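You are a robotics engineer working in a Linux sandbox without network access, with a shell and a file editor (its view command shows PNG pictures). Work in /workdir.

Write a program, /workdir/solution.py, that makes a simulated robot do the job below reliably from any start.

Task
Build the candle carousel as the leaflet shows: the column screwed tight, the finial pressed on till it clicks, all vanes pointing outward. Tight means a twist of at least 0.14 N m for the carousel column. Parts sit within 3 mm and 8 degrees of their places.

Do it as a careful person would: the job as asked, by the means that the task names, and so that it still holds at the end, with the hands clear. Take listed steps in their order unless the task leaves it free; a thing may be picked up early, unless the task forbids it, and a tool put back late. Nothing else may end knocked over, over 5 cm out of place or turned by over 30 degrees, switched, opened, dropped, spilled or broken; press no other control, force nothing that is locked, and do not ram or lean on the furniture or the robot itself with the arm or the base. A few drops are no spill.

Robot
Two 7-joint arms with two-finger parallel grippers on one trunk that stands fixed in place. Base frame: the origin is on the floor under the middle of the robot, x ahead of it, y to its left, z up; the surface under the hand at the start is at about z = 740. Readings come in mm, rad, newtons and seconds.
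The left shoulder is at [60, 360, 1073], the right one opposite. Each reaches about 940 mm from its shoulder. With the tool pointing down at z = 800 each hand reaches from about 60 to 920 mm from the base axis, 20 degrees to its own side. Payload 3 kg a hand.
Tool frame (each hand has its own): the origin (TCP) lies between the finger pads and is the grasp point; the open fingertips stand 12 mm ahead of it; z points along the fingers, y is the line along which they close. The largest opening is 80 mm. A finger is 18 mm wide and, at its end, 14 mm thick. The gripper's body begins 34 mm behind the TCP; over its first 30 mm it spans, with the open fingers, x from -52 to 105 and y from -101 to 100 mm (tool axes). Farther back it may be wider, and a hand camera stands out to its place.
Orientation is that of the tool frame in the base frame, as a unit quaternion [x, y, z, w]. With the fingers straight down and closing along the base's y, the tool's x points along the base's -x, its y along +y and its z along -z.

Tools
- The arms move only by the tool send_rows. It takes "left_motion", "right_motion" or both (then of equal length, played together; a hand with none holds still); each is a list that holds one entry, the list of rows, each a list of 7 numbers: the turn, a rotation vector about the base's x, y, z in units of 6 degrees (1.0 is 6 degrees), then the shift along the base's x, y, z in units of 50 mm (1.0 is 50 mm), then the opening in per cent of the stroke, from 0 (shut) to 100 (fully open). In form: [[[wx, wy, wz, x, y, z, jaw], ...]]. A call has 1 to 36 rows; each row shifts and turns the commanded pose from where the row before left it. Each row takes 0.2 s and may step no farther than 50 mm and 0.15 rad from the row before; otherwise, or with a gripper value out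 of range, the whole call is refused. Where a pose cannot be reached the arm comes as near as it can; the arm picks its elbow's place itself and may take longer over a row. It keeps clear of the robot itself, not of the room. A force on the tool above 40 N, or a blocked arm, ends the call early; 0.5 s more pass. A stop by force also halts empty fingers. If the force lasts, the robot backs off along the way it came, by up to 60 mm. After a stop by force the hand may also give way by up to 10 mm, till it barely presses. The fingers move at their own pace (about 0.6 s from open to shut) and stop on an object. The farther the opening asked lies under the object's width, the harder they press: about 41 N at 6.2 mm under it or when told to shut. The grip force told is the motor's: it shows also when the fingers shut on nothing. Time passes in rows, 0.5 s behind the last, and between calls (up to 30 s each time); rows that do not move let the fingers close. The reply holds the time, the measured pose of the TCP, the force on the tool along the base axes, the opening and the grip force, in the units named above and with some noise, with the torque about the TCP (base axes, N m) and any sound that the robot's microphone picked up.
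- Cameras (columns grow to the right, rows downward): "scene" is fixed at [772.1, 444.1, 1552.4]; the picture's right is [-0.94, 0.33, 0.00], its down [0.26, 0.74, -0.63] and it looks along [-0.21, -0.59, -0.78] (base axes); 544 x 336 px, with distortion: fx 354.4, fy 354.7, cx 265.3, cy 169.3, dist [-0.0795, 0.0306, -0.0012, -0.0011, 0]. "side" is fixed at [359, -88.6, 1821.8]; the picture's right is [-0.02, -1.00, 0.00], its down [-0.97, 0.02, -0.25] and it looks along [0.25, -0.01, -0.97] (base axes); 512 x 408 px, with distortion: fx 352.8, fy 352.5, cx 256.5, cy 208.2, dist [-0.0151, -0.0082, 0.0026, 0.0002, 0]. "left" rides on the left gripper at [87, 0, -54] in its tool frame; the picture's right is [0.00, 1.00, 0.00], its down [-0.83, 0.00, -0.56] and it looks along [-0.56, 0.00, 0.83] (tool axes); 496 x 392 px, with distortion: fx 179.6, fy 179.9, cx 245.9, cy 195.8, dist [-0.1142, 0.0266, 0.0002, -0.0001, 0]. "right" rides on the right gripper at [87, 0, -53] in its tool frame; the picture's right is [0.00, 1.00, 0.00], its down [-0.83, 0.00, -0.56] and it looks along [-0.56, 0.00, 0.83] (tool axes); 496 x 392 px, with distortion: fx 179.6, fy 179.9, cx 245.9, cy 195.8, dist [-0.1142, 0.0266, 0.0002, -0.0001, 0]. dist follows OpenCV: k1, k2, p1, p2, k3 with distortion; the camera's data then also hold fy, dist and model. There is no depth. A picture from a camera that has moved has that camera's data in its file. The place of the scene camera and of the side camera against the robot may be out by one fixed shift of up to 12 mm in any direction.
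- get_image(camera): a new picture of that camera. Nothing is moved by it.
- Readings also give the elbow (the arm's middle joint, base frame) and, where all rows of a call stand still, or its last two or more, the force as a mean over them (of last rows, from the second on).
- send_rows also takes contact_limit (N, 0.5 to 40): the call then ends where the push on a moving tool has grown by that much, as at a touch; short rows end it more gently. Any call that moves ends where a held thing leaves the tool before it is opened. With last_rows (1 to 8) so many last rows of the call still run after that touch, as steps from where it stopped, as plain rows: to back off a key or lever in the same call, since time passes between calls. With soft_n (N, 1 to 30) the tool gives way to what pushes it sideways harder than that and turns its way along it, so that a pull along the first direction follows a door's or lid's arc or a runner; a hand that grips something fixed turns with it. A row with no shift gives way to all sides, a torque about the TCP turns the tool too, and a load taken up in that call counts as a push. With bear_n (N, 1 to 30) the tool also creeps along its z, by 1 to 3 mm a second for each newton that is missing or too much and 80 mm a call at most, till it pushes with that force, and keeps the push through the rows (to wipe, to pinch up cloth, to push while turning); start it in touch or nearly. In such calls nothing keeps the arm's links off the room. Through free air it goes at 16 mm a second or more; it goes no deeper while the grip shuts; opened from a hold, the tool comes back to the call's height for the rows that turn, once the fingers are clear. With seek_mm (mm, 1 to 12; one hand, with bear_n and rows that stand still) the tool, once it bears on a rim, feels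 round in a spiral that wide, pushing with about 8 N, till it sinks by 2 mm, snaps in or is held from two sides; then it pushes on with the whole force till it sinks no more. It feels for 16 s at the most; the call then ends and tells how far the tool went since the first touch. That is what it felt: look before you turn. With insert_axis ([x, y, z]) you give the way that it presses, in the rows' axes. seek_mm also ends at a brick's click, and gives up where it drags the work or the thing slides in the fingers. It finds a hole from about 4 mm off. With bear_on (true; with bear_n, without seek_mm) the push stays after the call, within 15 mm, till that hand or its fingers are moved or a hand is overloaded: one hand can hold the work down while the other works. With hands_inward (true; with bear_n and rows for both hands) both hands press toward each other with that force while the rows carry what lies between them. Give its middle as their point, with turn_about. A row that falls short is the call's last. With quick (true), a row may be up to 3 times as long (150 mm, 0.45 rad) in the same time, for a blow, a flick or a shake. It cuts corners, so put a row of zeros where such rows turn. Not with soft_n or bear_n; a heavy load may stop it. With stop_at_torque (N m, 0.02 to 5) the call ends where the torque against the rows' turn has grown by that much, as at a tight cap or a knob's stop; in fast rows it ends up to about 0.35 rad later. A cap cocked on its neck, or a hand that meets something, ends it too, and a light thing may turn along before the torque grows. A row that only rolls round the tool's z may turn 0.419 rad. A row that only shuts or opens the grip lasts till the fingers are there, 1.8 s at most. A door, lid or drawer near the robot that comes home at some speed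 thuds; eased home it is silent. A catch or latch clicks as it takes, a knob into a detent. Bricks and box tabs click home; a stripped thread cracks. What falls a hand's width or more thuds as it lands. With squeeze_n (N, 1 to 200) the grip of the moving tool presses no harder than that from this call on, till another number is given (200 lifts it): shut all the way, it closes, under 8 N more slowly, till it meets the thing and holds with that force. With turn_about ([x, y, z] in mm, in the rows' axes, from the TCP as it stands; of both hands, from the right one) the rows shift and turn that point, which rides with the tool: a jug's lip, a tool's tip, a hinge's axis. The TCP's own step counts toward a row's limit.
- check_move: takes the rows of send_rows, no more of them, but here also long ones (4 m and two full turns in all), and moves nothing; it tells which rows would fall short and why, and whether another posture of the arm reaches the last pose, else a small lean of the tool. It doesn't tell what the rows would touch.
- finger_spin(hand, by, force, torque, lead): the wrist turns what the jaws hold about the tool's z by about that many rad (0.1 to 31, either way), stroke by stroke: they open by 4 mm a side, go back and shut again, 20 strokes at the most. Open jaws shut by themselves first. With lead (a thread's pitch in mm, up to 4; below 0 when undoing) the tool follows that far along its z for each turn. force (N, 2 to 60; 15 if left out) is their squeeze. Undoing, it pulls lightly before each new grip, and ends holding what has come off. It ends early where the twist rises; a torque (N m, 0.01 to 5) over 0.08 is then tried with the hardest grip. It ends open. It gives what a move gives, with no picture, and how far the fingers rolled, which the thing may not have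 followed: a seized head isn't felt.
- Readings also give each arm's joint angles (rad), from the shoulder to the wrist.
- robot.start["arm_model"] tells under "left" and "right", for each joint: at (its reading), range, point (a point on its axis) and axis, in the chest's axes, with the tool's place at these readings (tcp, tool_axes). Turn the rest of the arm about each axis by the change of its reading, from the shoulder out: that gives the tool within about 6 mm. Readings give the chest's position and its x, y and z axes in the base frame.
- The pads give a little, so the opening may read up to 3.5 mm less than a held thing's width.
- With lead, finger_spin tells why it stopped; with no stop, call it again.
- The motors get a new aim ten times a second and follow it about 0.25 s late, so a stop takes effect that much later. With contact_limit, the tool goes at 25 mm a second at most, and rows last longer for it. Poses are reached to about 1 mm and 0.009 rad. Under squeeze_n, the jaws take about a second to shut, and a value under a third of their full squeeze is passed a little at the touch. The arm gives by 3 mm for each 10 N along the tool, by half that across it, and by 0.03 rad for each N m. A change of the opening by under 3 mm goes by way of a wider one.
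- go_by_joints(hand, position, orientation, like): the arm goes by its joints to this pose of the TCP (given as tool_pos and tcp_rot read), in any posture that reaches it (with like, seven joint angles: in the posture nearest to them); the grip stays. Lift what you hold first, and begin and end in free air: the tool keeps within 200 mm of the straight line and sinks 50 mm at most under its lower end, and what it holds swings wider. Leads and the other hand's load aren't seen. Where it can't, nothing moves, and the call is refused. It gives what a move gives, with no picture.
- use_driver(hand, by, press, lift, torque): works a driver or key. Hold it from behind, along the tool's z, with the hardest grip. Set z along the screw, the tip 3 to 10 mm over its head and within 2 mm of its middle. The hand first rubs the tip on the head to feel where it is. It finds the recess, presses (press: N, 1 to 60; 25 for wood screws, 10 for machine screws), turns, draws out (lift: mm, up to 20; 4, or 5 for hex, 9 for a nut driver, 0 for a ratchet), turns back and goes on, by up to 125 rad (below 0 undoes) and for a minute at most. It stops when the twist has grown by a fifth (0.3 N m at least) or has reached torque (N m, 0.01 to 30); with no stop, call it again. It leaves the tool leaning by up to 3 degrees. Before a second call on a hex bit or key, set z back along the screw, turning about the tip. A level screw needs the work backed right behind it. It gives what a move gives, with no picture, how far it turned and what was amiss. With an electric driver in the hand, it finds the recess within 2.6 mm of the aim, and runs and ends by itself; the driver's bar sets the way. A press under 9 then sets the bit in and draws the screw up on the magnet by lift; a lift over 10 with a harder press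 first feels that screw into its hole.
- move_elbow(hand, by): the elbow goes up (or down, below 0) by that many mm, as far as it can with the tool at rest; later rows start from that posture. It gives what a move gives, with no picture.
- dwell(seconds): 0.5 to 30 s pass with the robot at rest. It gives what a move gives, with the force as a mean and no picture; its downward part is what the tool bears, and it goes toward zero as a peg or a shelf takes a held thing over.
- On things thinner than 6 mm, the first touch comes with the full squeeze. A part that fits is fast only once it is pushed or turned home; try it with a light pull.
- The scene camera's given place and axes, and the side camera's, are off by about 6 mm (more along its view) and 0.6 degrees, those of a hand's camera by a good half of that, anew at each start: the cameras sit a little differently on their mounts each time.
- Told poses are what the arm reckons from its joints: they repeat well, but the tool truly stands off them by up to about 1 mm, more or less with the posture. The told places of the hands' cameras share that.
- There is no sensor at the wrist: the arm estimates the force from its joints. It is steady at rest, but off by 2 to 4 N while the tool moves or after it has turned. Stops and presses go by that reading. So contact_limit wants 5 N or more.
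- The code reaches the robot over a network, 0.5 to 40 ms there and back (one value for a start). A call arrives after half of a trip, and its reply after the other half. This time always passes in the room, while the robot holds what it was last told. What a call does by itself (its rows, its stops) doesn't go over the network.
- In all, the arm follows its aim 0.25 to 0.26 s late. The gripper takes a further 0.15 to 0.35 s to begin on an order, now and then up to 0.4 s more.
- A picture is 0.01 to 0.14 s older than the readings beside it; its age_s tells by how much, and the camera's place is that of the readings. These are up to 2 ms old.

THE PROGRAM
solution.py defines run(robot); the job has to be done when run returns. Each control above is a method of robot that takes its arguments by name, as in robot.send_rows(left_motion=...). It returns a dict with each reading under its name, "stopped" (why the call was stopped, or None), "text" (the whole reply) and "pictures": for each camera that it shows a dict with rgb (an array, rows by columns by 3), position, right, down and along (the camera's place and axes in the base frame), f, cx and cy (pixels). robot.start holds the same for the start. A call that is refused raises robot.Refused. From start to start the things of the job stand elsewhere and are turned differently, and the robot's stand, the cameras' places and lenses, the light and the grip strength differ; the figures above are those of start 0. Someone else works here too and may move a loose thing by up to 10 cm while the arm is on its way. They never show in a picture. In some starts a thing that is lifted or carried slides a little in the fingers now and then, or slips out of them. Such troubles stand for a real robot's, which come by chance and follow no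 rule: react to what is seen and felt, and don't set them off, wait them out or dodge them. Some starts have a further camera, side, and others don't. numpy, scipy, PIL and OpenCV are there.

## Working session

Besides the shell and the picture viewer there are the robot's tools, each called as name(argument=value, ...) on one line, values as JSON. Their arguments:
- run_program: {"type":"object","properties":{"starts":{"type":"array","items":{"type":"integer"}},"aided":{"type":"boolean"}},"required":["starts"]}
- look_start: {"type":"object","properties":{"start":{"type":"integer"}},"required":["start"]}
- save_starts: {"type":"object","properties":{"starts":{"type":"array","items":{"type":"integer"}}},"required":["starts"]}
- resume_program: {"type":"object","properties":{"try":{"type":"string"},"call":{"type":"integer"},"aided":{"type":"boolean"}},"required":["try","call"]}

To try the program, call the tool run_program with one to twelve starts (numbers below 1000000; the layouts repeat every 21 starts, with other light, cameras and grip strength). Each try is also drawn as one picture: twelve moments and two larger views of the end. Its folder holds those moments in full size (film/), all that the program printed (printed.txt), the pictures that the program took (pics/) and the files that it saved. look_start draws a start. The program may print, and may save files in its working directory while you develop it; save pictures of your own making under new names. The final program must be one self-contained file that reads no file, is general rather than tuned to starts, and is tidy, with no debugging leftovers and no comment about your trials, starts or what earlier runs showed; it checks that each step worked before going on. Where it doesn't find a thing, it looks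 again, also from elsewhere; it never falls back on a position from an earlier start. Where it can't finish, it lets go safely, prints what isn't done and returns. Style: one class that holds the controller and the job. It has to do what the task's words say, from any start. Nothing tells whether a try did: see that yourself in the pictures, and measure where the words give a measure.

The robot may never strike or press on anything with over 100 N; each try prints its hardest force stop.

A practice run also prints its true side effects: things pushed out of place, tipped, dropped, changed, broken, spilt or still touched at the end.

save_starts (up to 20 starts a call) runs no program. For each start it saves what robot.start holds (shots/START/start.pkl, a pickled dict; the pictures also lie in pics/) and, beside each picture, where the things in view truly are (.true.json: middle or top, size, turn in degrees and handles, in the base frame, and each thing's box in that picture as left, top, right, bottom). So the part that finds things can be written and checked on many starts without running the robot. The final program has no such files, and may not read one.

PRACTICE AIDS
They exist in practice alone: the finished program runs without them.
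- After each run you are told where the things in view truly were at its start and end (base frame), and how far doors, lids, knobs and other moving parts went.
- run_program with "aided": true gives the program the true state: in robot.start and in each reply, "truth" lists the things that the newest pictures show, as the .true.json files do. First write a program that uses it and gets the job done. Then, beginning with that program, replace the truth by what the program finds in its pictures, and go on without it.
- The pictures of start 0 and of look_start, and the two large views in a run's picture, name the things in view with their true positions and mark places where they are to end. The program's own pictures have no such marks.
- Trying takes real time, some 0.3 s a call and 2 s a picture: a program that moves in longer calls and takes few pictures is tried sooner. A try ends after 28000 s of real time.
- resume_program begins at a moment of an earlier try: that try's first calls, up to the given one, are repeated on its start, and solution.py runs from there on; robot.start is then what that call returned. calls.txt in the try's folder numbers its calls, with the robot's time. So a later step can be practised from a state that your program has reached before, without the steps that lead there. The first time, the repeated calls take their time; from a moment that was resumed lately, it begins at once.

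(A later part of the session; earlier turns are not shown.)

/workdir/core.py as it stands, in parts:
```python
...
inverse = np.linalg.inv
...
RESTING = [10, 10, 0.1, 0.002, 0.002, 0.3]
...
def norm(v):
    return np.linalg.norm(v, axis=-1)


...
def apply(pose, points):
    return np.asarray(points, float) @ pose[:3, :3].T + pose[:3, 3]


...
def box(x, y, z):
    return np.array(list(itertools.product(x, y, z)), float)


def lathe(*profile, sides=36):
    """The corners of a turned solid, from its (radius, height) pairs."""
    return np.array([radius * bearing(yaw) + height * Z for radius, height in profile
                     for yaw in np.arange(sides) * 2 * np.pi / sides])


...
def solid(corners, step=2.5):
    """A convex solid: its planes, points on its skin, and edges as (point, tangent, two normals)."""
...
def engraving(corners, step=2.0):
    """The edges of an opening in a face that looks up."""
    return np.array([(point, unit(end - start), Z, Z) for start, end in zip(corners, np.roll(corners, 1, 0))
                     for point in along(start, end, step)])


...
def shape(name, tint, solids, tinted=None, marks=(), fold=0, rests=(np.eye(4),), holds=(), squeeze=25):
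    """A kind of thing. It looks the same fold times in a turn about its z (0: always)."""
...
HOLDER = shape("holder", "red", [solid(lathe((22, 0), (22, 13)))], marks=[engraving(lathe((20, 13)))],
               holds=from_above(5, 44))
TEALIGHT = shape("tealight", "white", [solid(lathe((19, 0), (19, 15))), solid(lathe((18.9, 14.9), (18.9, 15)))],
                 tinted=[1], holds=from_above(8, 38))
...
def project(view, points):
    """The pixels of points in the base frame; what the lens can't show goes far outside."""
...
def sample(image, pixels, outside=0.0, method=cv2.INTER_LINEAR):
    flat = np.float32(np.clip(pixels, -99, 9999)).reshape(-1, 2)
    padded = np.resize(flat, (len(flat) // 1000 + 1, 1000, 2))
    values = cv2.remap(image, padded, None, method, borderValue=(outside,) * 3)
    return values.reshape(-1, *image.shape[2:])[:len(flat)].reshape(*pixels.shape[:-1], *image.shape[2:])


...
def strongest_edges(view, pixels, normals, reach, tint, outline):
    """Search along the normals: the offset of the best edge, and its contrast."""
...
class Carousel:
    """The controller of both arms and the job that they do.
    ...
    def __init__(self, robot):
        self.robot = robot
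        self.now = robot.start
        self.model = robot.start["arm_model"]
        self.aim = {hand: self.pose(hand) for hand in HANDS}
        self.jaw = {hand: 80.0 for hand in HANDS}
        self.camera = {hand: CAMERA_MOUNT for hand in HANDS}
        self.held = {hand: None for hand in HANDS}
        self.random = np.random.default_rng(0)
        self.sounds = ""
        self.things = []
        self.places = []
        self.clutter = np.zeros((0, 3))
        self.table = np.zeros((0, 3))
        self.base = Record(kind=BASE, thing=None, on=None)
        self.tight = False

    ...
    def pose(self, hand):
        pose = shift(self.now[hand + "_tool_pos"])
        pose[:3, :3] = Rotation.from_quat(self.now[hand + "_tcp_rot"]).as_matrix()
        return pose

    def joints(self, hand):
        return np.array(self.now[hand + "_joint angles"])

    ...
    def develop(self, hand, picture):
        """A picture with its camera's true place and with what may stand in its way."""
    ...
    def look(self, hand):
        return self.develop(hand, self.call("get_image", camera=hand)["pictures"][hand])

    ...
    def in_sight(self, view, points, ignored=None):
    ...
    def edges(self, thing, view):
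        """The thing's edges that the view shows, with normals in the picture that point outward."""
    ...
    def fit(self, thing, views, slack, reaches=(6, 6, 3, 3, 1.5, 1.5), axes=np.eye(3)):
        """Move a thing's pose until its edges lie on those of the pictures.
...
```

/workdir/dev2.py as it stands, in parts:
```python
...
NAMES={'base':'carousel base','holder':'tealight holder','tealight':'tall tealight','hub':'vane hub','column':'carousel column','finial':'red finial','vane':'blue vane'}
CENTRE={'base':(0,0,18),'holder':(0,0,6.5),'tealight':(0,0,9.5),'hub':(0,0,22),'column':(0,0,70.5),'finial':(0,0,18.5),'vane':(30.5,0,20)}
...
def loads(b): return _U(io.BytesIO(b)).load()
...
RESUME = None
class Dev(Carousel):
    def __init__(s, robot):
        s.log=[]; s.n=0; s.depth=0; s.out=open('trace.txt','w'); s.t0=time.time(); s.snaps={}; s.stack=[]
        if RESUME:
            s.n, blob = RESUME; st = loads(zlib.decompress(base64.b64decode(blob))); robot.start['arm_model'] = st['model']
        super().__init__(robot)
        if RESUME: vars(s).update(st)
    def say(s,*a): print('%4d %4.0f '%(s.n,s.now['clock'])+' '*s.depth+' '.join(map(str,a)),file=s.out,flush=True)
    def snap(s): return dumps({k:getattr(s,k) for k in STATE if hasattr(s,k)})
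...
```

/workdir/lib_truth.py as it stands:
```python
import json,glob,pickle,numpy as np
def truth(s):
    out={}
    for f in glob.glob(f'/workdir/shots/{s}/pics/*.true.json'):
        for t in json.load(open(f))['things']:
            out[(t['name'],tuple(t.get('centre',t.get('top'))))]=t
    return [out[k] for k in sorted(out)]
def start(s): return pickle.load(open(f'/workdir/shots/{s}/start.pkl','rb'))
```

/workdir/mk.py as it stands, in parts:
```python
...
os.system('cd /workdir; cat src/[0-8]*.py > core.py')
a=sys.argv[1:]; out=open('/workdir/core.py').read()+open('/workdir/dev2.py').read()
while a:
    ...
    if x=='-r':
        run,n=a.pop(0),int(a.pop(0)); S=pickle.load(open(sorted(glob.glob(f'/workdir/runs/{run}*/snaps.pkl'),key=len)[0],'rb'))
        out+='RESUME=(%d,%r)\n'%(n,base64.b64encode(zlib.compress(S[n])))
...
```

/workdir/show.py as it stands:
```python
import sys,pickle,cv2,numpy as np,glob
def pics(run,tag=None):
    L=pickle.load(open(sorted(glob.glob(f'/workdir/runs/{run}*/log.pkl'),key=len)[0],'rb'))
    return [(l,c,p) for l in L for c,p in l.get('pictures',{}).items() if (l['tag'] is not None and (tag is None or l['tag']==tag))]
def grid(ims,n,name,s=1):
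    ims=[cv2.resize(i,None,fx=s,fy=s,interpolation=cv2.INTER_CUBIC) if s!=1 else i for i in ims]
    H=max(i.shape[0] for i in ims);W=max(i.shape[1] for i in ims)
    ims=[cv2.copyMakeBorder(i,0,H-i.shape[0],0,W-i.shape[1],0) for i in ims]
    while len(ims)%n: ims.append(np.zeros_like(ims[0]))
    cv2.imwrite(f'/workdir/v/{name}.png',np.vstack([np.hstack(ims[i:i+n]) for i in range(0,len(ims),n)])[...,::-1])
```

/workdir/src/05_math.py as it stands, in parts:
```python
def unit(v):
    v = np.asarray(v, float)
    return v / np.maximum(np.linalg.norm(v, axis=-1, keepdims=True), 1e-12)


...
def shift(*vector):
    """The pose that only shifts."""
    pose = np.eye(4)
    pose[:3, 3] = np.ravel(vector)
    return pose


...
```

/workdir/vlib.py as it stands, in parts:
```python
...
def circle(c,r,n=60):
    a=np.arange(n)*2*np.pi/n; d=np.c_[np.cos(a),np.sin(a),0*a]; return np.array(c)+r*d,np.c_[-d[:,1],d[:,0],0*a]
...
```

```bash
cd /workdir; cat > tr.sh <<'E'
#!/bin/bash
# tr.sh run [grep pattern]: compact trace
for r in runs/$1*/; do echo "== $r"; sed -e 's/stopped in row \([0-9]*\) (\(left\|right\) hand): /r\1 /' -e 's/the force on the tool changed by as much as was asked.*  \[/TOUCH [/' -e 's/\([^ ]\)  */\1 /g' -e 's/\[ /[/g' $r/trace.txt | grep -E "${2:-.}" | cut -c1-${3:-170}; done
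E
chmod +x tr.sh; ./tr.sh 018 | grep -v -e TOUCH
```

```text
== runs/018_start0/
   0 0 survey
  16 20 locate base 3 0.84 moved [-0.2 0.4 -0.1] err [-1.4 -0.1 -0.1] tilt 0/0 marks 0.55
  16 20 leaflet[881 -152 873] 0.44 vane[791 -458 751] 0.80 vane[714 -210 751] 0.90 vane[686 -1 751] 0.89 vane[434 -218 751] 0.75 vane[643 -345 765] 0.88 vane[657 -487 768
  16 20 mount holder
  16 20 take right holder[542 -11 746] ('top', 0.0, 1, 0, 0)0.5
  19 40 locate holder 1 0.95 moved [0.7 1.2 -0. ] err [-0. 0.5 0.4] tilt 0/0 
  22 44 locate holder 2 0.89 moved [0.3 -0.1 0. ] err [0.3 0.3 0.4] tilt 0/0 
  24 46 hold right fresh 0.94 op 42.5 off [1.2 -0. -0.1] [-0. -1.1 0. ] err [0.3 -0.1 -0.5] tilt 1/0
  25 47 insert right holder
  32 52 hold right 0.66 op 42.2 off [0.3 -0. -3.1] [-0. 0. -0.] err [-0.1 -0.6 0.7] tilt 1/1
  32 52 locate base 3 0.92 moved [0.9 -0. -0.3] err [-0.5 -0.1 -0.4] tilt 0/0 marks 0.84
  35 56 settled [-0.1 -0.2 0.3]
  36 57 pressed True short [-0.2 0.2 4.6] z 761.2 F [-2.3, -0.2, -0.4]
  38 60 confirm right holder
  41 61 locate base 2 0.99 moved [0.1 -0. 0. ] err [-0.4 -0.1 -0.4] tilt 0/0 marks 0.77
  41 61 locate holder 2 0.88 moved [-0.1 -0.2 0.1] err [-0.4 -0.3 0.3] tilt 1/0 
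  41 61 mount holder
  41 61 take right holder[583 176 746] ('top', 0.0, 1, 0, 0)0.4
  44 65 locate holder 1 0.89 moved [0.5 1.2 -0. ] err [-0.2 -0. 0.4] tilt 0/0 
  47 68 locate holder 2 0.85 moved [0.2 0.3 0. ] err [0.1 0.3 0.4] tilt 0/0 
  49 70 hold right fresh 0.80 op 43.2 off [1.5 -0.1 -0.4] [-0.1 -0.9 -0. ] err [0.6 0.5 -0.7] tilt 1/0
  50 72 insert right holder
  56 77 hold right 0.91 op 43.2 off [1.5 -0.1 -0.4] [-0.1 -0.9 -0. ] err [1. 0.7 -0.5] tilt 0/1
  56 77 locate base 3 0.88 moved [0.2 -0.1 -0. ] err [-0.1 -0.2 -0.4] tilt 0/0 marks 0.82
  59 81 settled [0.1 0.2 -0.3]
  60 82 pressed True short [-0. -0.1 3.2] z 759.7 F [-0.7, 0.0, 0.4]
  62 85 confirm right holder
  65 86 locate base 2 0.94 moved [0.2 -0. -0. ] err [0.1 -0.3 -0.4] tilt 0/0 marks 0.86
  65 86 locate holder 2 0.92 moved [-0.9 -0.8 0.2] err [0.2 -0.8 0.3] tilt 1/0 
  65 86 mount holder
  66 90 take left holder[726 148 746] ('top', 0.0, 1, 0, 0)0.6
  69 95 locate holder 1 0.86 moved [0.9 1. -0. ] err [-0.6 -1.1 0.4] tilt 0/0 
  72 98 locate holder 2 0.83 moved [0.1 -0.2 -0. ] err [-0.5 -1.4 0.4] tilt 0/0 
  74 100 hold left fresh 0.73 op 43.1 off [0.4 -0.1 0.2] [-0.2 -0.5 0. ] err [-0.7 -1.2 -0.5] tilt 0/0
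  75 102 insert left holder
  77 106 ! go_by_joints stopped (left hand): the held thing left the tool; the commanded pose is now the measured [556.6 -201.3 828.5] F [-0.3, 0.1, 0.3]
  77 106 SETBACK the holder slipped out
  77 106 recover
  79 108 mount holder
  79 108 search holder[557 -201 755]
  89 133 -> holder[557 -201 755] None 0.00 err [0. -101.2 -11. ] tilt 0/0
  89 133 survey
 105 157 leaflet[884 -157 873] 0.48 vane[715 -210 751] 0.90 vane[791 -458 751] 0.81 vane[661 -73 751] 0.83 vane[643 -345 765] 0.85 vane[434 -218 751] 0.76 vane[657 -487 7
 105 157 take right holder[690 2 746] ('top', 0.0, 1, 0, 0)0.6
 108 173 locate holder 1 0.95 moved [0.9 1.4 -0. ] err [0.3 0.2 0.5] tilt 0/0 
 111 177 locate holder 2 0.90 moved [0.2 0.1 0. ] err [0.5 0.3 0.5] tilt 0/0 
 113 180 hold right fresh 0.92 op 42.5 off [0.7 -0.1 -0.1] [0. -0.6 0. ] err [0.8 0.7 -0.7] tilt 1/0
 114 181 insert right holder
 121 187 hold right 0.19 op 42.2 off [0.7 -0.1 -0.1] [0. -0.6 0. ] err [0.7 0.5 4.8] tilt 0/1
 121 187 SETBACK the holder isn't in the hand as it should be
 121 187 recover
 122 188 put_down right
 126 196 mount holder
 126 196 search holder[381 180 753]
 126 196 SETBACK the right hand has no clear way
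 126 196 end, wall 278
== runs/018_start8/
   0 0 survey
  16 22 locate base 3 0.84 moved [0.1 0.1 0.1] err [-0. -0.6 0.1] tilt 0/0 marks 0.65
  16 22 leaflet[1007 -137 873] 0.40 tealight[875 -325 815] 0.34T tealight[529 192 766] 0.52T vane[697 -585 751] 0.90 vane[653 -167 751] 0.80 vane[925 -498 751] 0.78 vane[
  16 22 mount holder
  17 50 take left holder[829 91 746] ('top', 0.0, 1, -22, 0)4.3
  20 56 locate holder 1 0.83 moved [0.5 0.5 -0. ] err [-0.3 -0.7 0.5] tilt 0/0 
  23 60 locate holder 2 0.81 moved [0.2 0.1 -0.1] err [-0.1 -0.6 0.4] tilt 0/0 
  25 62 hold left fresh 0.81 op 43.0 off [0.9 0. 0.2] [0.1 -0.4 -0.1] err [0.1 -0.4 -0.6] tilt 0/0
  26 64 insert left holder
  28 65 hold left 0.79 op 43.0 off [0.9 0. 0.2] [0.1 -0.4 -0.1] err [0.4 -0.7 0.4] tilt 0/0
  28 65 locate base 1 0.94 moved [-0.4 0.1 -0.1] err [-0.4 -0.5 -0. ] tilt 0/0 marks 0.82
  31 69 settled [-0. -0.3 -0.1]
  32 71 pressed False short [0.6 0.2 3.1] z 760.0 F [-1.3, 0.5, 3.7]
  35 75 confirm left holder
  38 76 locate base 2 0.84 moved [0.4 -0.1 -0.3] err [0. -0.6 -0.3] tilt 0/0 marks 0.77
  38 76 locate holder 2 0.83 moved [-0.1 0.7 0.1] err [-0.2 -0.1 0.4] tilt 1/0 
  38 76 mount holder
  38 76 take left holder[530 14 746] ('top', 0.0, 1, 0, 0)0.5
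  41 81 locate holder 1 0.90 moved [-0.1 1. -0. ] err [0.4 0.3 0.5] tilt 0/0 
  44 85 locate holder 2 0.85 moved [-0.1 -0. -0. ] err [0.3 0.3 0.4] tilt 0/0 
  46 87 hold left fresh 0.69 op 42.8 off [-1.1 0.1 -0.2] [0.1 0.4 0. ] err [-0.8 -0.7 -0.6] tilt 0/0
  47 88 insert left holder
  53 93 hold left 0.61 op 42.8 off [-1.3 0. 1. ] [0.1 -0.7 0. ] err [-0.9 0.5 1.5] tilt 1/1
  53 93 locate base 3 0.85 moved [0.2 0.2 -0.2] err [0.2 -0.4 -0.4] tilt 0/0 marks 0.76
  56 98 settled [-0.3 -0. -0.3]
  57 99 pressed True short [-0.4 0.1 6.8] z 763.1 F [-0.3, -0.3, 0.2]
  60 102 settled [0.1 -0. 0. ]
  61 103 pressed True short [0.6 -0.7 7.1] z 763.4 F [1.2, 0.3, -0.1]
  64 105 settled [-0.2 0.2 -0.7]
  65 106 pressed True short [0.3 -0.2 10.7] z 767.0 F [0.2, 0.5, -0.1]
  67 108 settled [-0. -0.2 -0.1]
  68 109 pressed True short [0.1 -0. 10.4] z 766.7 F [-0.3, -0.1, 0.0]
  72 112 settled [0.8 -0.2 -0.1]
  73 114 pressed True short [-0.1 0.7 9.2] z 765.5 F [-0.4, -0.6, 0.1]
  77 117 settled [0.2 0. -0.5]
  78 118 pressed True short [-0.4 -0. 10.5] z 766.8 F [-0.4, -0.2, -0.3]
  80 119 settled [0.1 -0.1 0.3]
  81 121 pressed True short [-0.1 0.2 8.2] z 764.5 F [0.3, 0.2, -0.3]
  82 122 SETBACK the holder doesn't go into its place
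  82 122 recover
  83 123 put_down left
  87 131 mount holder
  87 131 search holder[381 10 750]
  92 141 -> holder[382 8 746] 2 0.88 err [-0.5 -0.6 0.5] tilt 0/0
  92 141 take right holder[506 -131 746] ('top', 0.0, 1, 0, 0)0.5
  96 146 locate holder 1 0.96 moved [-0.2 0.5 -0. ] err [0.3 -0.6 0.4] tilt 0/0 
  99 150 locate holder 2 0.91 moved [-0. 0.1 -0. ] err [0.2 -0.5 0.4] tilt 0/0 
 101 152 hold right fresh 0.95 op 42.6 off [-0.2 -0.1 0. ] [0. -1. -0.] err [-0.2 -0.4 -0.6] tilt 1/0
 102 154 insert right holder
 108 160 hold right 0.94 op 42.6 off [-0.2 -0.1 0. ] [0. -1. -0.] err [-0.8 -0.7 -0.5] tilt 0/1
 108 160 locate base 3 0.85 moved [2.5 -1.8 -0.3] err [-0.3 -0.2 -0.7] tilt 0/0 marks 0.86
 112 164 settled [-0.3 -0.3 0.5]
 113 166 pressed True short [0.6 0.2 3.9] z 759.9 F [1.0, -0.6, 0.4]
 115 169 confirm right holder
 118 170 locate base 2 0.94 moved [-0.1 0.2 -0.1] err [-0.4 0.1 -0.9] tilt 0/0 marks 0.83
 118 170 locate holder 2 0.86 moved [-0.1 -0.5 0. ] err [-0.6 -1. -0.4] tilt 0/0 
 118 170 mount holder
 118 170 take right holder[382 8 746] ('top', 0.0, 1, 0, 0)0.4
 121 177 locate holder 1 0.95 moved [-0.1 0. -0. ] err [-0.6 -0.6 0.5] tilt 0/0 
 124 181 locate holder 2 0.90 moved [0. 0.4 -0. ] err [-0.6 -0.2 0.5] tilt 0/0 
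 126 183 hold right fresh 0.85 op 43.0 off [0.3 -0. 0.4] [0.2 -0.8 -0. ] err [-0.1 -0.1 -0.5] tilt 1/0
 127 184 insert right holder
 133 190 hold right 0.82 op 43.0 off [0.3 -0. 0.4] [0.2 -0.8 -0. ] err [0.5 -0.1 -0. ] tilt 0/0
 133 190 locate base 3 0.86 moved [0.2 0.2 0. ] err [-0.2 0.2 -0.9] tilt 0/0 marks 0.80
 138 196 settled [-0.2 -0.3 0. ]
 139 198 pressed True short [0.5 0.3 4.2] z 760.2 F [-0.5, -0.3, 1.2]
 141 200 confirm right holder
 144 201 locate base 2 0.92 moved [0.2 0.1 0.1] err [-0. 0.3 -0.7] tilt 0/0 marks 0.86
 144 201 locate holder 2 0.85 moved [0.5 -0. -0. ] err [-0.4 -0.6 -0.4] tilt 0/0 
 144 201 mount tealight
 144 201 search tealight[875 -325 815]
 153 230 -> tealight[950 -359 824] 4 T 0.70 err [313.2 -398.7 75.4] tilt 94/0
 153 230 search tealight[529 192 766]
 158 245 -> tealight[641 41 755] 2 0.97 err [4.9 -3.8 0.5] tilt 0/0
 159 252 take right tealight[641 41 755] ('top', 0.0, 1, -14, 0)2.4
 162 257 locate tealight 1 0.93 moved [-1.3 4.9 -0. ] err [3.6 1.1 0.5] tilt 0/0 
 165 260 locate tealight 2 0.18 moved [0. 0. 0.] err [3.6 1.1 0.5] tilt 0/0 
 165 260 SETBACK the tealight isn't where it was
 165 260 recover
 167 263 mount tealight
 167 263 search tealight[640 46 755]
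 171 268 -> tealight[530 190 758] 2 T 0.95 err [0.9 -1.2 3.5] tilt 3/0
 171 268 take right tealight[689 193 755] ('top', 0.0, 1, -14, 0)3.7
 174 276 locate tealight 1 0.61 moved [1.2 2. 0. ] err [2.1 2.7 0.7] tilt 0/0 
 177 280 locate tealight 2 0.18 moved [0. 0. 0.] err [2.1 2.7 0.7] tilt 0/0 
 177 280 SETBACK the tealight isn't where it was
 177 280 end, wall 384
```

```bash
cd /workdir; cat > dv.py <<'E'
"""dev viewer: state-restoring access to logged pictures"""
import sys,importlib
exec(open('/workdir/core.py').read()+open('/workdir/dev2.py').read().split('class Dev')[0])
import glob
from show import grid
from lib_truth import truth,start
np.set_printoptions(precision=2, suppress=True, linewidth=170)
def rundir(run): return sorted(glob.glob(f'/workdir/runs/{run}*/log.pkl'),key=len)[0][:-8]
_L={}
def load(run):
    if run not in _L: _L[run]=pickle.load(open(rundir(run)+'/log.pkl','rb'))
    return _L[run]
def at(run,n):
    """controller with the state at picture call n (or the last picture before)"""
    L=load(run); S=pickle.load(open(rundir(run)+'/snaps.pkl','rb'))
    k=max([k for k in S if k<=n] or [min(S)]); st=loads(S[k])
    l=[l for l in L if l['n']<=n and l['state']]; now=[l for l in L if l['n']<=n][-1]
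    c=Carousel(Record(start={**now,'arm_model':st['model']},Refused=KeyError)); vars(c).update(st)
    if l and l[-1]['n']>k: vars(c).update(loads(l[-1]['state']))
    return c
def view(c,run,n):
    l=[l for l in load(run) if l['n']==n][0]; now=c.now; c.now={**now,**l}; (h,p),=l['pictures'].items(); v=c.develop(h,p); v.log=l; c.now=now; return v
def pictures(run,a=0,b=9999): return [(l['n'],l['tag']) for l in load(run) if l['pictures'] and a<=l['n']<=b]
def draw(c,v,things,box=None,s=1,pad=15,marks=True):
    E=[c.edges(t,v) for t in things]; uv=np.vstack([e.pixels for e in E]+[np.zeros((0,2))]); ol=np.concatenate([e.outline for e in E]+[np.zeros(0,bool)])
    if box is None: box=[0,0,496,392]
    elif isinstance(box,int):
        m=np.clip(project(v,apply(things[0].pose,things[0].kind.middle)),box,[496-box,392-box]).astype(int); box=[*(m-box),*(m+box)]
    im=cv2.resize(np.uint8(v.rgb*255)[box[1]:box[3],box[0]:box[2]],None,fx=s,fy=s,interpolation=cv2.INTER_CUBIC)
    if marks:
      for p,o in zip((uv-box[:2]+.5)*s-.5,ol): cv2.circle(im,tuple(np.round(p*16).astype(int).tolist()),9 if s<2 else 13,(0,255,0) if o else (255,0,255),-1,cv2.LINE_AA,4)
    return im
def near(c,kind,p): return min([t for t in c.things if t.kind is kind],key=lambda t:norm(t.pose[:2,3]-p[:2]))
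def err(t,T):
    p=apply(t.pose,CENTRE[t.kind.name]); C=[x for x in T if x['name']==NAMES.get(t.kind.name)]
    if not C: return p,None
    x=min(C,key=lambda x:norm(p-x['centre'])); return p-x['centre'],x
E
cat > q.py <<'E'
from dv import *
r='018_start8'; ims=[]
for n in (46,53):
    c=at(r,n+4 if n==46 else 60); c=at(r,53); v=view(c,r,n); t=c.held['left']; t.pose=v.tool@inverse(t.hold); ims.append(draw(c,v,[t],60,3))
r0='018_start0'; c=at(r0,121); v=view(c,r0,121); ims.append(draw(c,v,[c.held['right']],60,3))
for n in (162,165,177):
    c=at(r,165 if n<170 else 177); v=view(c,r,n); t=near(c,TEALIGHT,v.tool[:3,3]); ims.append(draw(c,v,[t],60,3))
    print([x for x in v.log['truth'] if 'tall' in x['name']][0])
grid(ims,3,'a')
E
python3 q.py
```

```text
Traceback (most recent call last):
  File "/workdir/q.py", line 4, in <module>
    c=at(r,n+4 if n==46 else 60); c=at(r,53); v=view(c,r,n); t=c.held['left']; t.pose=v.tool@inverse(t.hold); ims.append(draw(c,v,[t],60,3))
                                    ~~^^^^^^
  File "/workdir/dv.py", line 18, in at
    c=Carousel(Record(start={**now,'arm_model':st['model']},Refused=KeyError)); vars(c).update(st)
  File "<string>", line 411, in __init__
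  File "<string>", line 427, in pose
KeyError: 'left_tool_pos'
```

View /workdir/v/a.png

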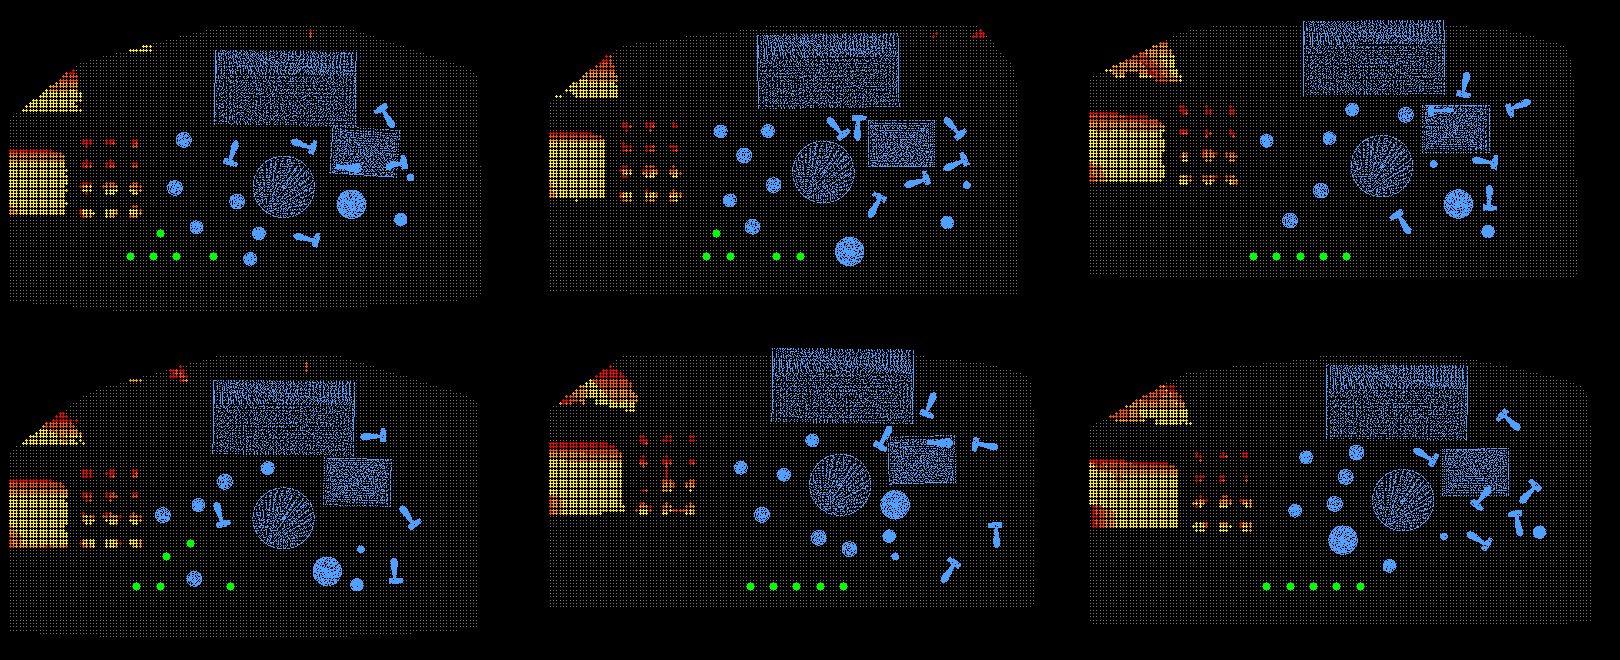

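```bash
cd /workdir; python3 - <<'E'
s=open('dv.py').read()
s=s.replace("""    if run not in _L: _L[run]=pickle.load(open(rundir(run)+'/log.pkl','rb'))
""","""    if run not in _L:
        _L[run]=pickle.load(open(rundir(run)+'/log.pkl','rb')); now={}
        for i,l in enumerate(_L[run]): now=_L[run][i]={**now,**l}
""")
open('dv.py','w').write(s)
E
rm v/a.png; python3 q.py
```

```text
{'name': 'tall tealight', 'centre': [636.0, 45.0, 749.0], 'size': [38.0, 38.0, 19.0], 'yaw': -180.0, 'tilt': 0, 'foot_top_z': [740.0, 759.0]}
{'name': 'tall tealight', 'centre': [636.0, 45.0, 749.0], 'size': [38.0, 38.0, 19.0], 'yaw': -180.0, 'tilt': 0, 'foot_top_z': [740.0, 759.0]}
{'name': 'tall tealight', 'centre': [636.0, 45.0, 749.0], 'size': [38.0, 38.0, 19.0], 'yaw': -180.0, 'tilt': 0, 'foot_top_z': [740.0, 759.0]}
```

View /workdir/v/a.png

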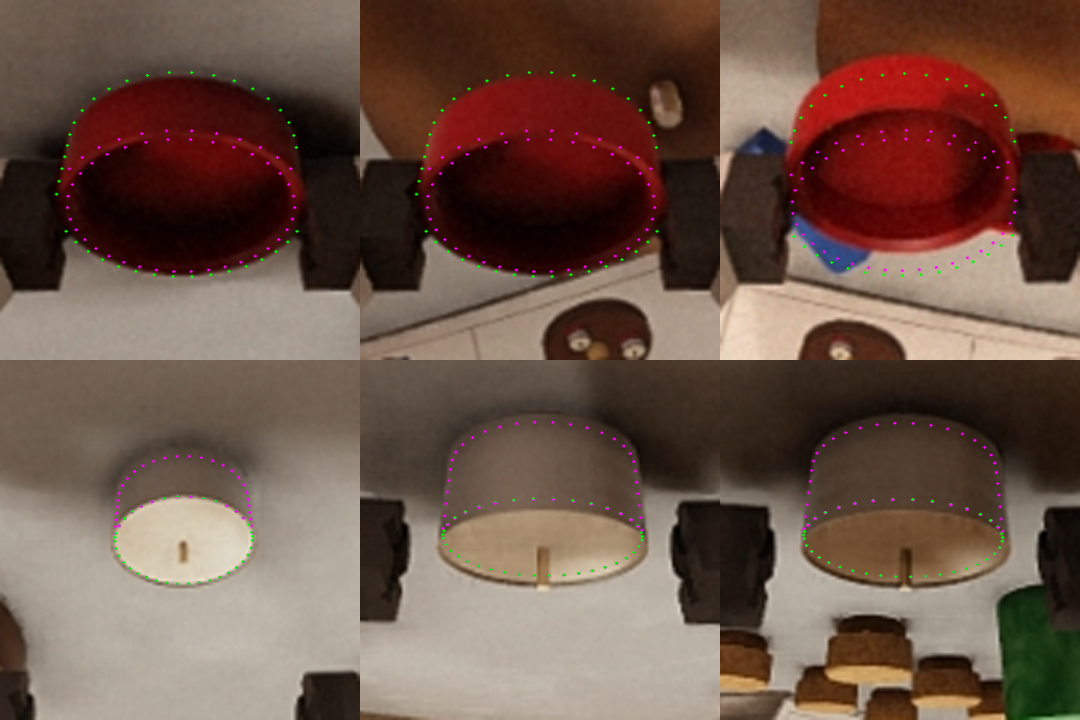

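```bash
cd /workdir; cat > q.py <<'E'
from dv import *
from scipy.optimize import minimize
def resid(c,t,V):
    o=[]
    for v in V:
        e=c.edges(t,v); off,con=strongest_edges(v,e.pixels,e.normals,1.5,'table',e.outline&False); o+=list(np.where(con>.06,np.minimum(abs(off),1),1))
    return np.mean(o)
r='018_start8'
c=at(r,165); V=[view(c,r,n) for n in (155,158,162,165) if n in dict(pictures(r))]; t=near(c,TEALIGHT,V[-1].tool[:3,3]); print(len(V))
for h in (17,18,18.5,19,19.5,20):
  row=[]
  for rad in (18.7,19,19.3):
    t.kind=shape('tealight','table',[solid(lathe((rad,0),(rad,h)))],tinted=[0]); t.pose=shift(636,45,740); c.fit(t,V,RESTING); row.append('%.2f %s'%(resid(c,t,V),t.pose[:3,3]))
  print(h,*row)
for v in V:
    px=project(v,np.array([[636+8,45,759],[636,45+8,759],[636-40,45,740]])); L=np.log(sample(cv2.GaussianBlur(v.rgb,(0,0),1),px)+.025); d=L[:2]-L[2]; print(d[:,0]-d[:,1],d[:,1]-d[:,2],d.mean(1))
for r,ns in (('018_start8',[(20,23),(41,44),(96,99)]),('018_start0',[(19,22),(44,47),(69,72)])):
  S=[]
  for a,b in ns:
    c=at(r,b); V=[view(c,r,n) for n in (a,b)]; S.append((c,near(c,HOLDER,V[-1].tool[:3,3]),V))
  for h,r0,r1,ri in ((13,22,22,20),(12,22,22,20),(12.5,22,22,20),(12.5,21.7,22,20),(12.5,22,22,20.5),(12.5,22,22,19.6),(12,21.7,22,20),(12.5,21.7,21.7,20)):
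    K=shape('holder','red',[solid(lathe((r0,0),(r1,h)))],marks=[engraving(lathe((ri,h)))]); row=[]
    for c,t,V in S:
        t.kind=K; c.fit(t,V,RESTING); row.append(resid(c,t,V))
    print(r,h,r0,r1,ri,np.array(row))
print([x for x in V[0].log['truth'] if 'holder' in x['name']][0])
E
python3 q.py
```

```text
3
17 0.54 [637.27  44.68 740.06] 0.56 [637.44  44.96 740.04] 0.58 [637.74  45.09 740.  ]
18 0.56 [636.82  44.52 740.05] 0.48 [637.14  44.74 740.07] 0.39 [637.57  44.98 740.03]
18.5 0.54 [636.46  44.27 740.02] 0.46 [636.8   44.57 739.98] 0.48 [637.25  44.79 739.9 ]
19 0.55 [635.71  43.98 739.97] 0.55 [636.19  44.21 739.89] 0.69 [636.8   44.49 739.89]
19.5 0.59 [634.32  43.22 739.98] 0.72 [635.06  43.32 739.9 ] 0.83 [635.36  43.66 739.92]
20 0.57 [633.43  42.64 739.94] 0.70 [633.68  42.71 739.94] 0.72 [634.21  42.43 739.95]
[0.24 0.23] [0.25 0.2 ] [-1.75 -1.77]
[-0.09 -0.11] [-0.04 -0.07] [0.72 0.78]
[-0.07 -0.13] [ 0.   -0.07] [0.79 0.99]
018_start8 13 22 22 20 [0.56 0.62 0.65]
018_start8 12 22 22 20 [0.55 0.59 0.59]
018_start8 12.5 22 22 20 [0.49 0.57 0.57]
018_start8 12.5 21.7 22 20 [0.49 0.52 0.54]
018_start8 12.5 22 22 20.5 [0.52 0.52 0.55]
018_start8 12.5 22 22 19.6 [0.5  0.6  0.58]
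018_start8 12 21.7 22 20 [0.53 0.56 0.58]
018_start8 12.5 21.7 21.7 20 [0.5  0.58 0.58]
018_start0 13 22 22 20 [0.7 0.7 0.7]
018_start0 12 22 22 20 [0.62 0.66 0.62]
018_start0 12.5 22 22 20 [0.64 0.61 0.64]
018_start0 12.5 21.7 22 20 [0.59 0.6  0.59]
018_start0 12.5 22 22 20.5 [0.57 0.56 0.57]
018_start0 12.5 22 22 19.6 [0.65 0.66 0.66]
018_start0 12 21.7 22 20 [0.6  0.61 0.6 ]
018_start0 12.5 21.7 21.7 20 [0.64 0.68 0.62]
{'name': 'tealight holder', 'centre': [557.0, -100.0, 766.0], 'size': [44.0, 44.0, 13.0], 'yaw': -109.0, 'tilt': 0, 'foot_top_z': [760.0, 773.0]}
```

```bash
cd /workdir; cat > q2.py <<'E'
from dv import *
r='018_start0'
for l in load(r):
    if 73<=l['n']<=80: print(l['n'],l['control'],l['left_tool_pos'],l['left_opening'],l['stopped'] and l['stopped'][:30],l.get('heard'),[ (x['name'][:12],x['centre']) for x in l.get('truth',[]) if ('holder' in x['name'] or 'blue' in x['name']) and x['centre'][1]>-205])
c=at(r,126); print(c.aim['right'],c.joints('right'),c.aim['left'][:3,3])
E
python3 q2.py; ls runs/018_start0 runs/018_start0/film
```

```text
73 send_rows [727.0, 148.7, 756.8] 43.1 None None [('tealight hol', [557.0, -100.0, 766.0]), ('tealight hol', [728.0, 150.0, 747.0]), ('tealight hol', [645.0, -150.0, 766.0]), ('blue vane', [688.0, 0.0, 751.0])]
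74 get_image [727.0, 148.7, 756.8] 43.1 None None [('tealight hol', [557.0, -100.0, 766.0]), ('tealight hol', [728.0, 150.0, 747.0]), ('tealight hol', [645.0, -150.0, 766.0]), ('blue vane', [688.0, 0.0, 751.0])]
75 send_rows [727.1, 148.8, 781.6] 43.1 None None [('tealight hol', [557.0, -100.0, 766.0]), ('tealight hol', [728.0, 150.0, 771.0]), ('tealight hol', [645.0, -150.0, 766.0]), ('blue vane', [688.0, 0.0, 751.0])]
76 go_by_joints [726.8, 149.1, 811.2] 43.1 None None [('tealight hol', [557.0, -100.0, 766.0]), ('tealight hol', [727.0, 150.0, 801.0]), ('tealight hol', [645.0, -150.0, 766.0]), ('blue vane', [688.0, 0.0, 751.0])]
77 go_by_joints [556.6, -201.3, 828.5] 15.0 stopped (left hand): the held  None [('tealight hol', [557.0, -100.0, 766.0]), ('tealight hol', [691.0, 3.0, 746.0]), ('tealight hol', [645.0, -150.0, 766.0]), ('blue vane', [662.0, -72.0, 751.0])]
78 send_rows [556.6, -201.3, 828.5] 25.0 None None [('tealight hol', [557.0, -100.0, 766.0]), ('tealight hol', [691.0, 3.0, 746.0]), ('tealight hol', [645.0, -150.0, 766.0]), ('blue vane', [662.0, -72.0, 751.0])]
79 send_rows [556.0, -200.8, 882.9] 25.0 None None [('tealight hol', [557.0, -100.0, 766.0]), ('tealight hol', [691.0, 3.0, 746.0]), ('tealight hol', [645.0, -150.0, 766.0]), ('blue vane', [662.0, -72.0, 751.0])]
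80 go_by_joints [529.1, -171.8, 1174.2] 25.0 None None [('tealight hol', [557.0, -100.0, 766.0]), ('tealight hol', [691.0, 3.0, 746.0]), ('tealight hol', [645.0, -150.0, 766.0]), ('blue vane', [662.0, -72.0, 751.0])]
[[ -0.97  -0.26   0.01 379.76]
 [ -0.26   0.97   0.   179.44]
 [ -0.01  -0.    -1.   818.5 ]
 [  0.     0.     0.     1.  ]] [ 1.02  0.6   0.02  1.92 -0.03  0.62  0.8 ] [ 400.  500. 1080.]
runs/018_start0:
calls.txt
film
film.png
log.pkl
pics
printed.txt
snaps.pkl
solution.py
trace.txt

runs/018_start0/film:
00_0s.png
01_12s.png
02_44s.png
03_55s.png
04_66s.png
05_78s.png
06_96s.png
07_108s.png
08_125s.png
09_143s.png
10_180s.png
11_196s.png
```

```bash
cd /workdir; cat > q.py <<'E'
from dv import *
def chroma(rgb):
    log = np.log(cv2.GaussianBlur(rgb, (0, 0), 1.0) + 0.025)
    ch = log[..., :2] - log[..., 1:]
    some = ch[:320:4, ::4].reshape(-1, 2)
    grey = np.array([0.1, 0.09])
    for tolerance in (0.25, 0.15, 0.08, 0.08):
        grey = np.median(np.vstack([grey, some[norm(some - grey) < tolerance]]), axis=0)
    return np.dstack([ch-grey,log.mean(2)])
for r in ('018_start8','018_start0'):
  for n,tag in pictures(r)[::2]:
    c=at(r,n); v=view(c,r,n); C=chroma(v.rgb)
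    for x in v.log['truth']:
        if 'tall' in x['name'] and norm(x['centre']-v.pose[:3,3])<210:
            p=np.array(x['centre'],float); d=unit((v.pose[:3,3]-p)*[1,1,0]); P=np.array([p+[9,0,9],p+[-9,0,9],p+[0,9,9],p+19*d,p+30*d-9*Z,p-50*d-9*Z])
            if not c.in_sight(v,P[:1]+5*Z)[0]: continue
            s=sample(C,project(v,P)); print(r[-1],n,int(norm(p-v.pose[:3,3])),'top',np.median(s[:3],0),'side',s[3],'table',s[4],s[5])
E
python3 q.py
```

```text
8 49 133 top [-0.09 -0.06  0.01] side [-0.04 -0.02 -0.4 ] table [-0.01 -0.   -0.35] [0. 0. 0.]
8 118 204 top [-0.06 -0.03 -0.13] side [ 0.02  0.01 -0.72] table [-0.01 -0.02 -0.53] [ 0.24  0.16 -1.84]
8 165 106 top [ 0.06  0.12 -0.53] side [ 0.1   0.06 -0.97] table [ 0.05  0.04 -1.  ] [ 0.16  0.23 -0.84]
8 171 199 top [-0.02  0.03 -0.11] side [ 0.06  0.04 -0.88] table [ 0.03  0.02 -0.61] [-0.02 -0.01 -0.3 ]
8 177 107 top [ 0.22  0.31 -1.08] side [ 0.16  0.14 -1.33] table [ 0.22  0.22 -1.78] [ 0.35  0.56 -1.78]
0 22 181 top [0. 0. 0.] side [-0.01 -0.   -0.61] table [-0.05 -0.04 -0.43] [-0.07 -0.04 -0.11]
0 52 154 top [-0.03  0.01 -0.15] side [ 0.04  0.04 -0.87] table [ 0.    0.01 -0.6 ] [-0.   -0.   -0.46]
0 56 177 top [-0.02  0.01 -0.19] side [ 0.05  0.02 -0.83] table [ 0.02  0.03 -0.64] [0. 0. 0.]
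0 65 144 top [ 0.    0.04 -0.24] side [ 0.06  0.06 -1.02] table [ 0.02  0.02 -0.64] [0. 0. 0.]
```

```bash
cd /workdir; cat > q2.py <<'E'
from dv import *
r='018_start8'
for l in load(r):
    if 55<=l['n']<=82 and ('contact_limit' in l['args'] or l['n']%3==0): print(l['n'],l['left_tool_pos'],l['left_opening'],l['args'].get('contact_limit'),l['left_ft_force'],[ (x['centre'],x['tilt']) for x in l.get('truth',[]) if ('holder' in x['name'] or 'base' in x['name']) and 700<x['centre'][0]<800])
print([l for l in load(r) if l['n']==65][0]['stopped'])
E
python3 q2.py
```

```text
55 [727.0, -20.8, 792.9] 42.8 8 [0.4, 0.6, 0.0] [([774.0, -52.0, 758.0], 0), ([727.0, -20.0, 782.0], 1)]
57 [726.6, -21.0, 779.1] 42.6 6 [-0.3, -0.3, 0.2] [([774.0, -52.0, 758.0], 0), ([726.0, -21.0, 768.0], 5)]
60 [725.6, -20.2, 782.8] 42.1 None [-0.1, -1.2, 0.2] [([774.0, -52.0, 758.0], 0), ([726.0, -20.0, 770.0], 3)]
61 [726.3, -20.9, 779.4] 42.1 6 [1.2, 0.3, -0.1] [([774.0, -52.0, 758.0], 0), ([726.0, -21.0, 767.0], 0)]
63 [728.5, -22.1, 783.5] 42.1 None [0.3, 0.5, 0.0] [([774.0, -52.0, 758.0], 0), ([728.0, -22.0, 770.0], 0)]
65 [728.5, -22.1, 783.0] 42.1 6 [0.2, 0.5, -0.1] [([774.0, -52.0, 758.0], 0), ([728.0, -22.0, 770.0], 2)]
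66 [727.0, -19.7, 783.1] 42.1 None [0.3, 0.0, -0.7] [([774.0, -52.0, 758.0], 0), ([727.0, -19.0, 770.0], 1)]
68 [727.7, -20.1, 782.7] 42.1 6 [-0.3, -0.1, 0.0] [([774.0, -52.0, 758.0], 0), ([728.0, -20.0, 770.0], 1)]
69 [725.7, -21.4, 782.4] 42.1 None [0.5, 0.0, 0.0] [([774.0, -52.0, 758.0], 0), ([726.0, -21.0, 770.0], 1)]
72 [725.5, -21.8, 782.9] 42.1 None [0.7, 0.0, -0.2] [([774.0, -52.0, 758.0], 0), ([725.0, -22.0, 770.0], 1)]
73 [726.2, -21.4, 781.5] 42.1 6 [-0.4, -0.6, 0.1] [([774.0, -52.0, 758.0], 0), ([726.0, -21.0, 769.0], 0)]
75 [724.0, -19.2, 783.3] 42.1 None [-0.1, -0.4, 0.4] [([774.0, -52.0, 758.0], 0), ([724.0, -19.0, 770.0], 0)]
78 [724.1, -19.4, 782.8] 42.1 6 [-0.4, -0.2, -0.3] [([774.0, -52.0, 758.0], 0), ([724.0, -19.0, 770.0], 2)]
81 [729.4, -22.5, 780.5] 42.1 6 [0.3, 0.2, -0.3] [([777.0, -54.0, 758.0], 0), ([729.0, -22.0, 768.0], 0)]
stopped in row 3 (left hand): the force on the tool changed by as much as was asked; the commanded pose now lies on the row's line, as far along as the tool got
```

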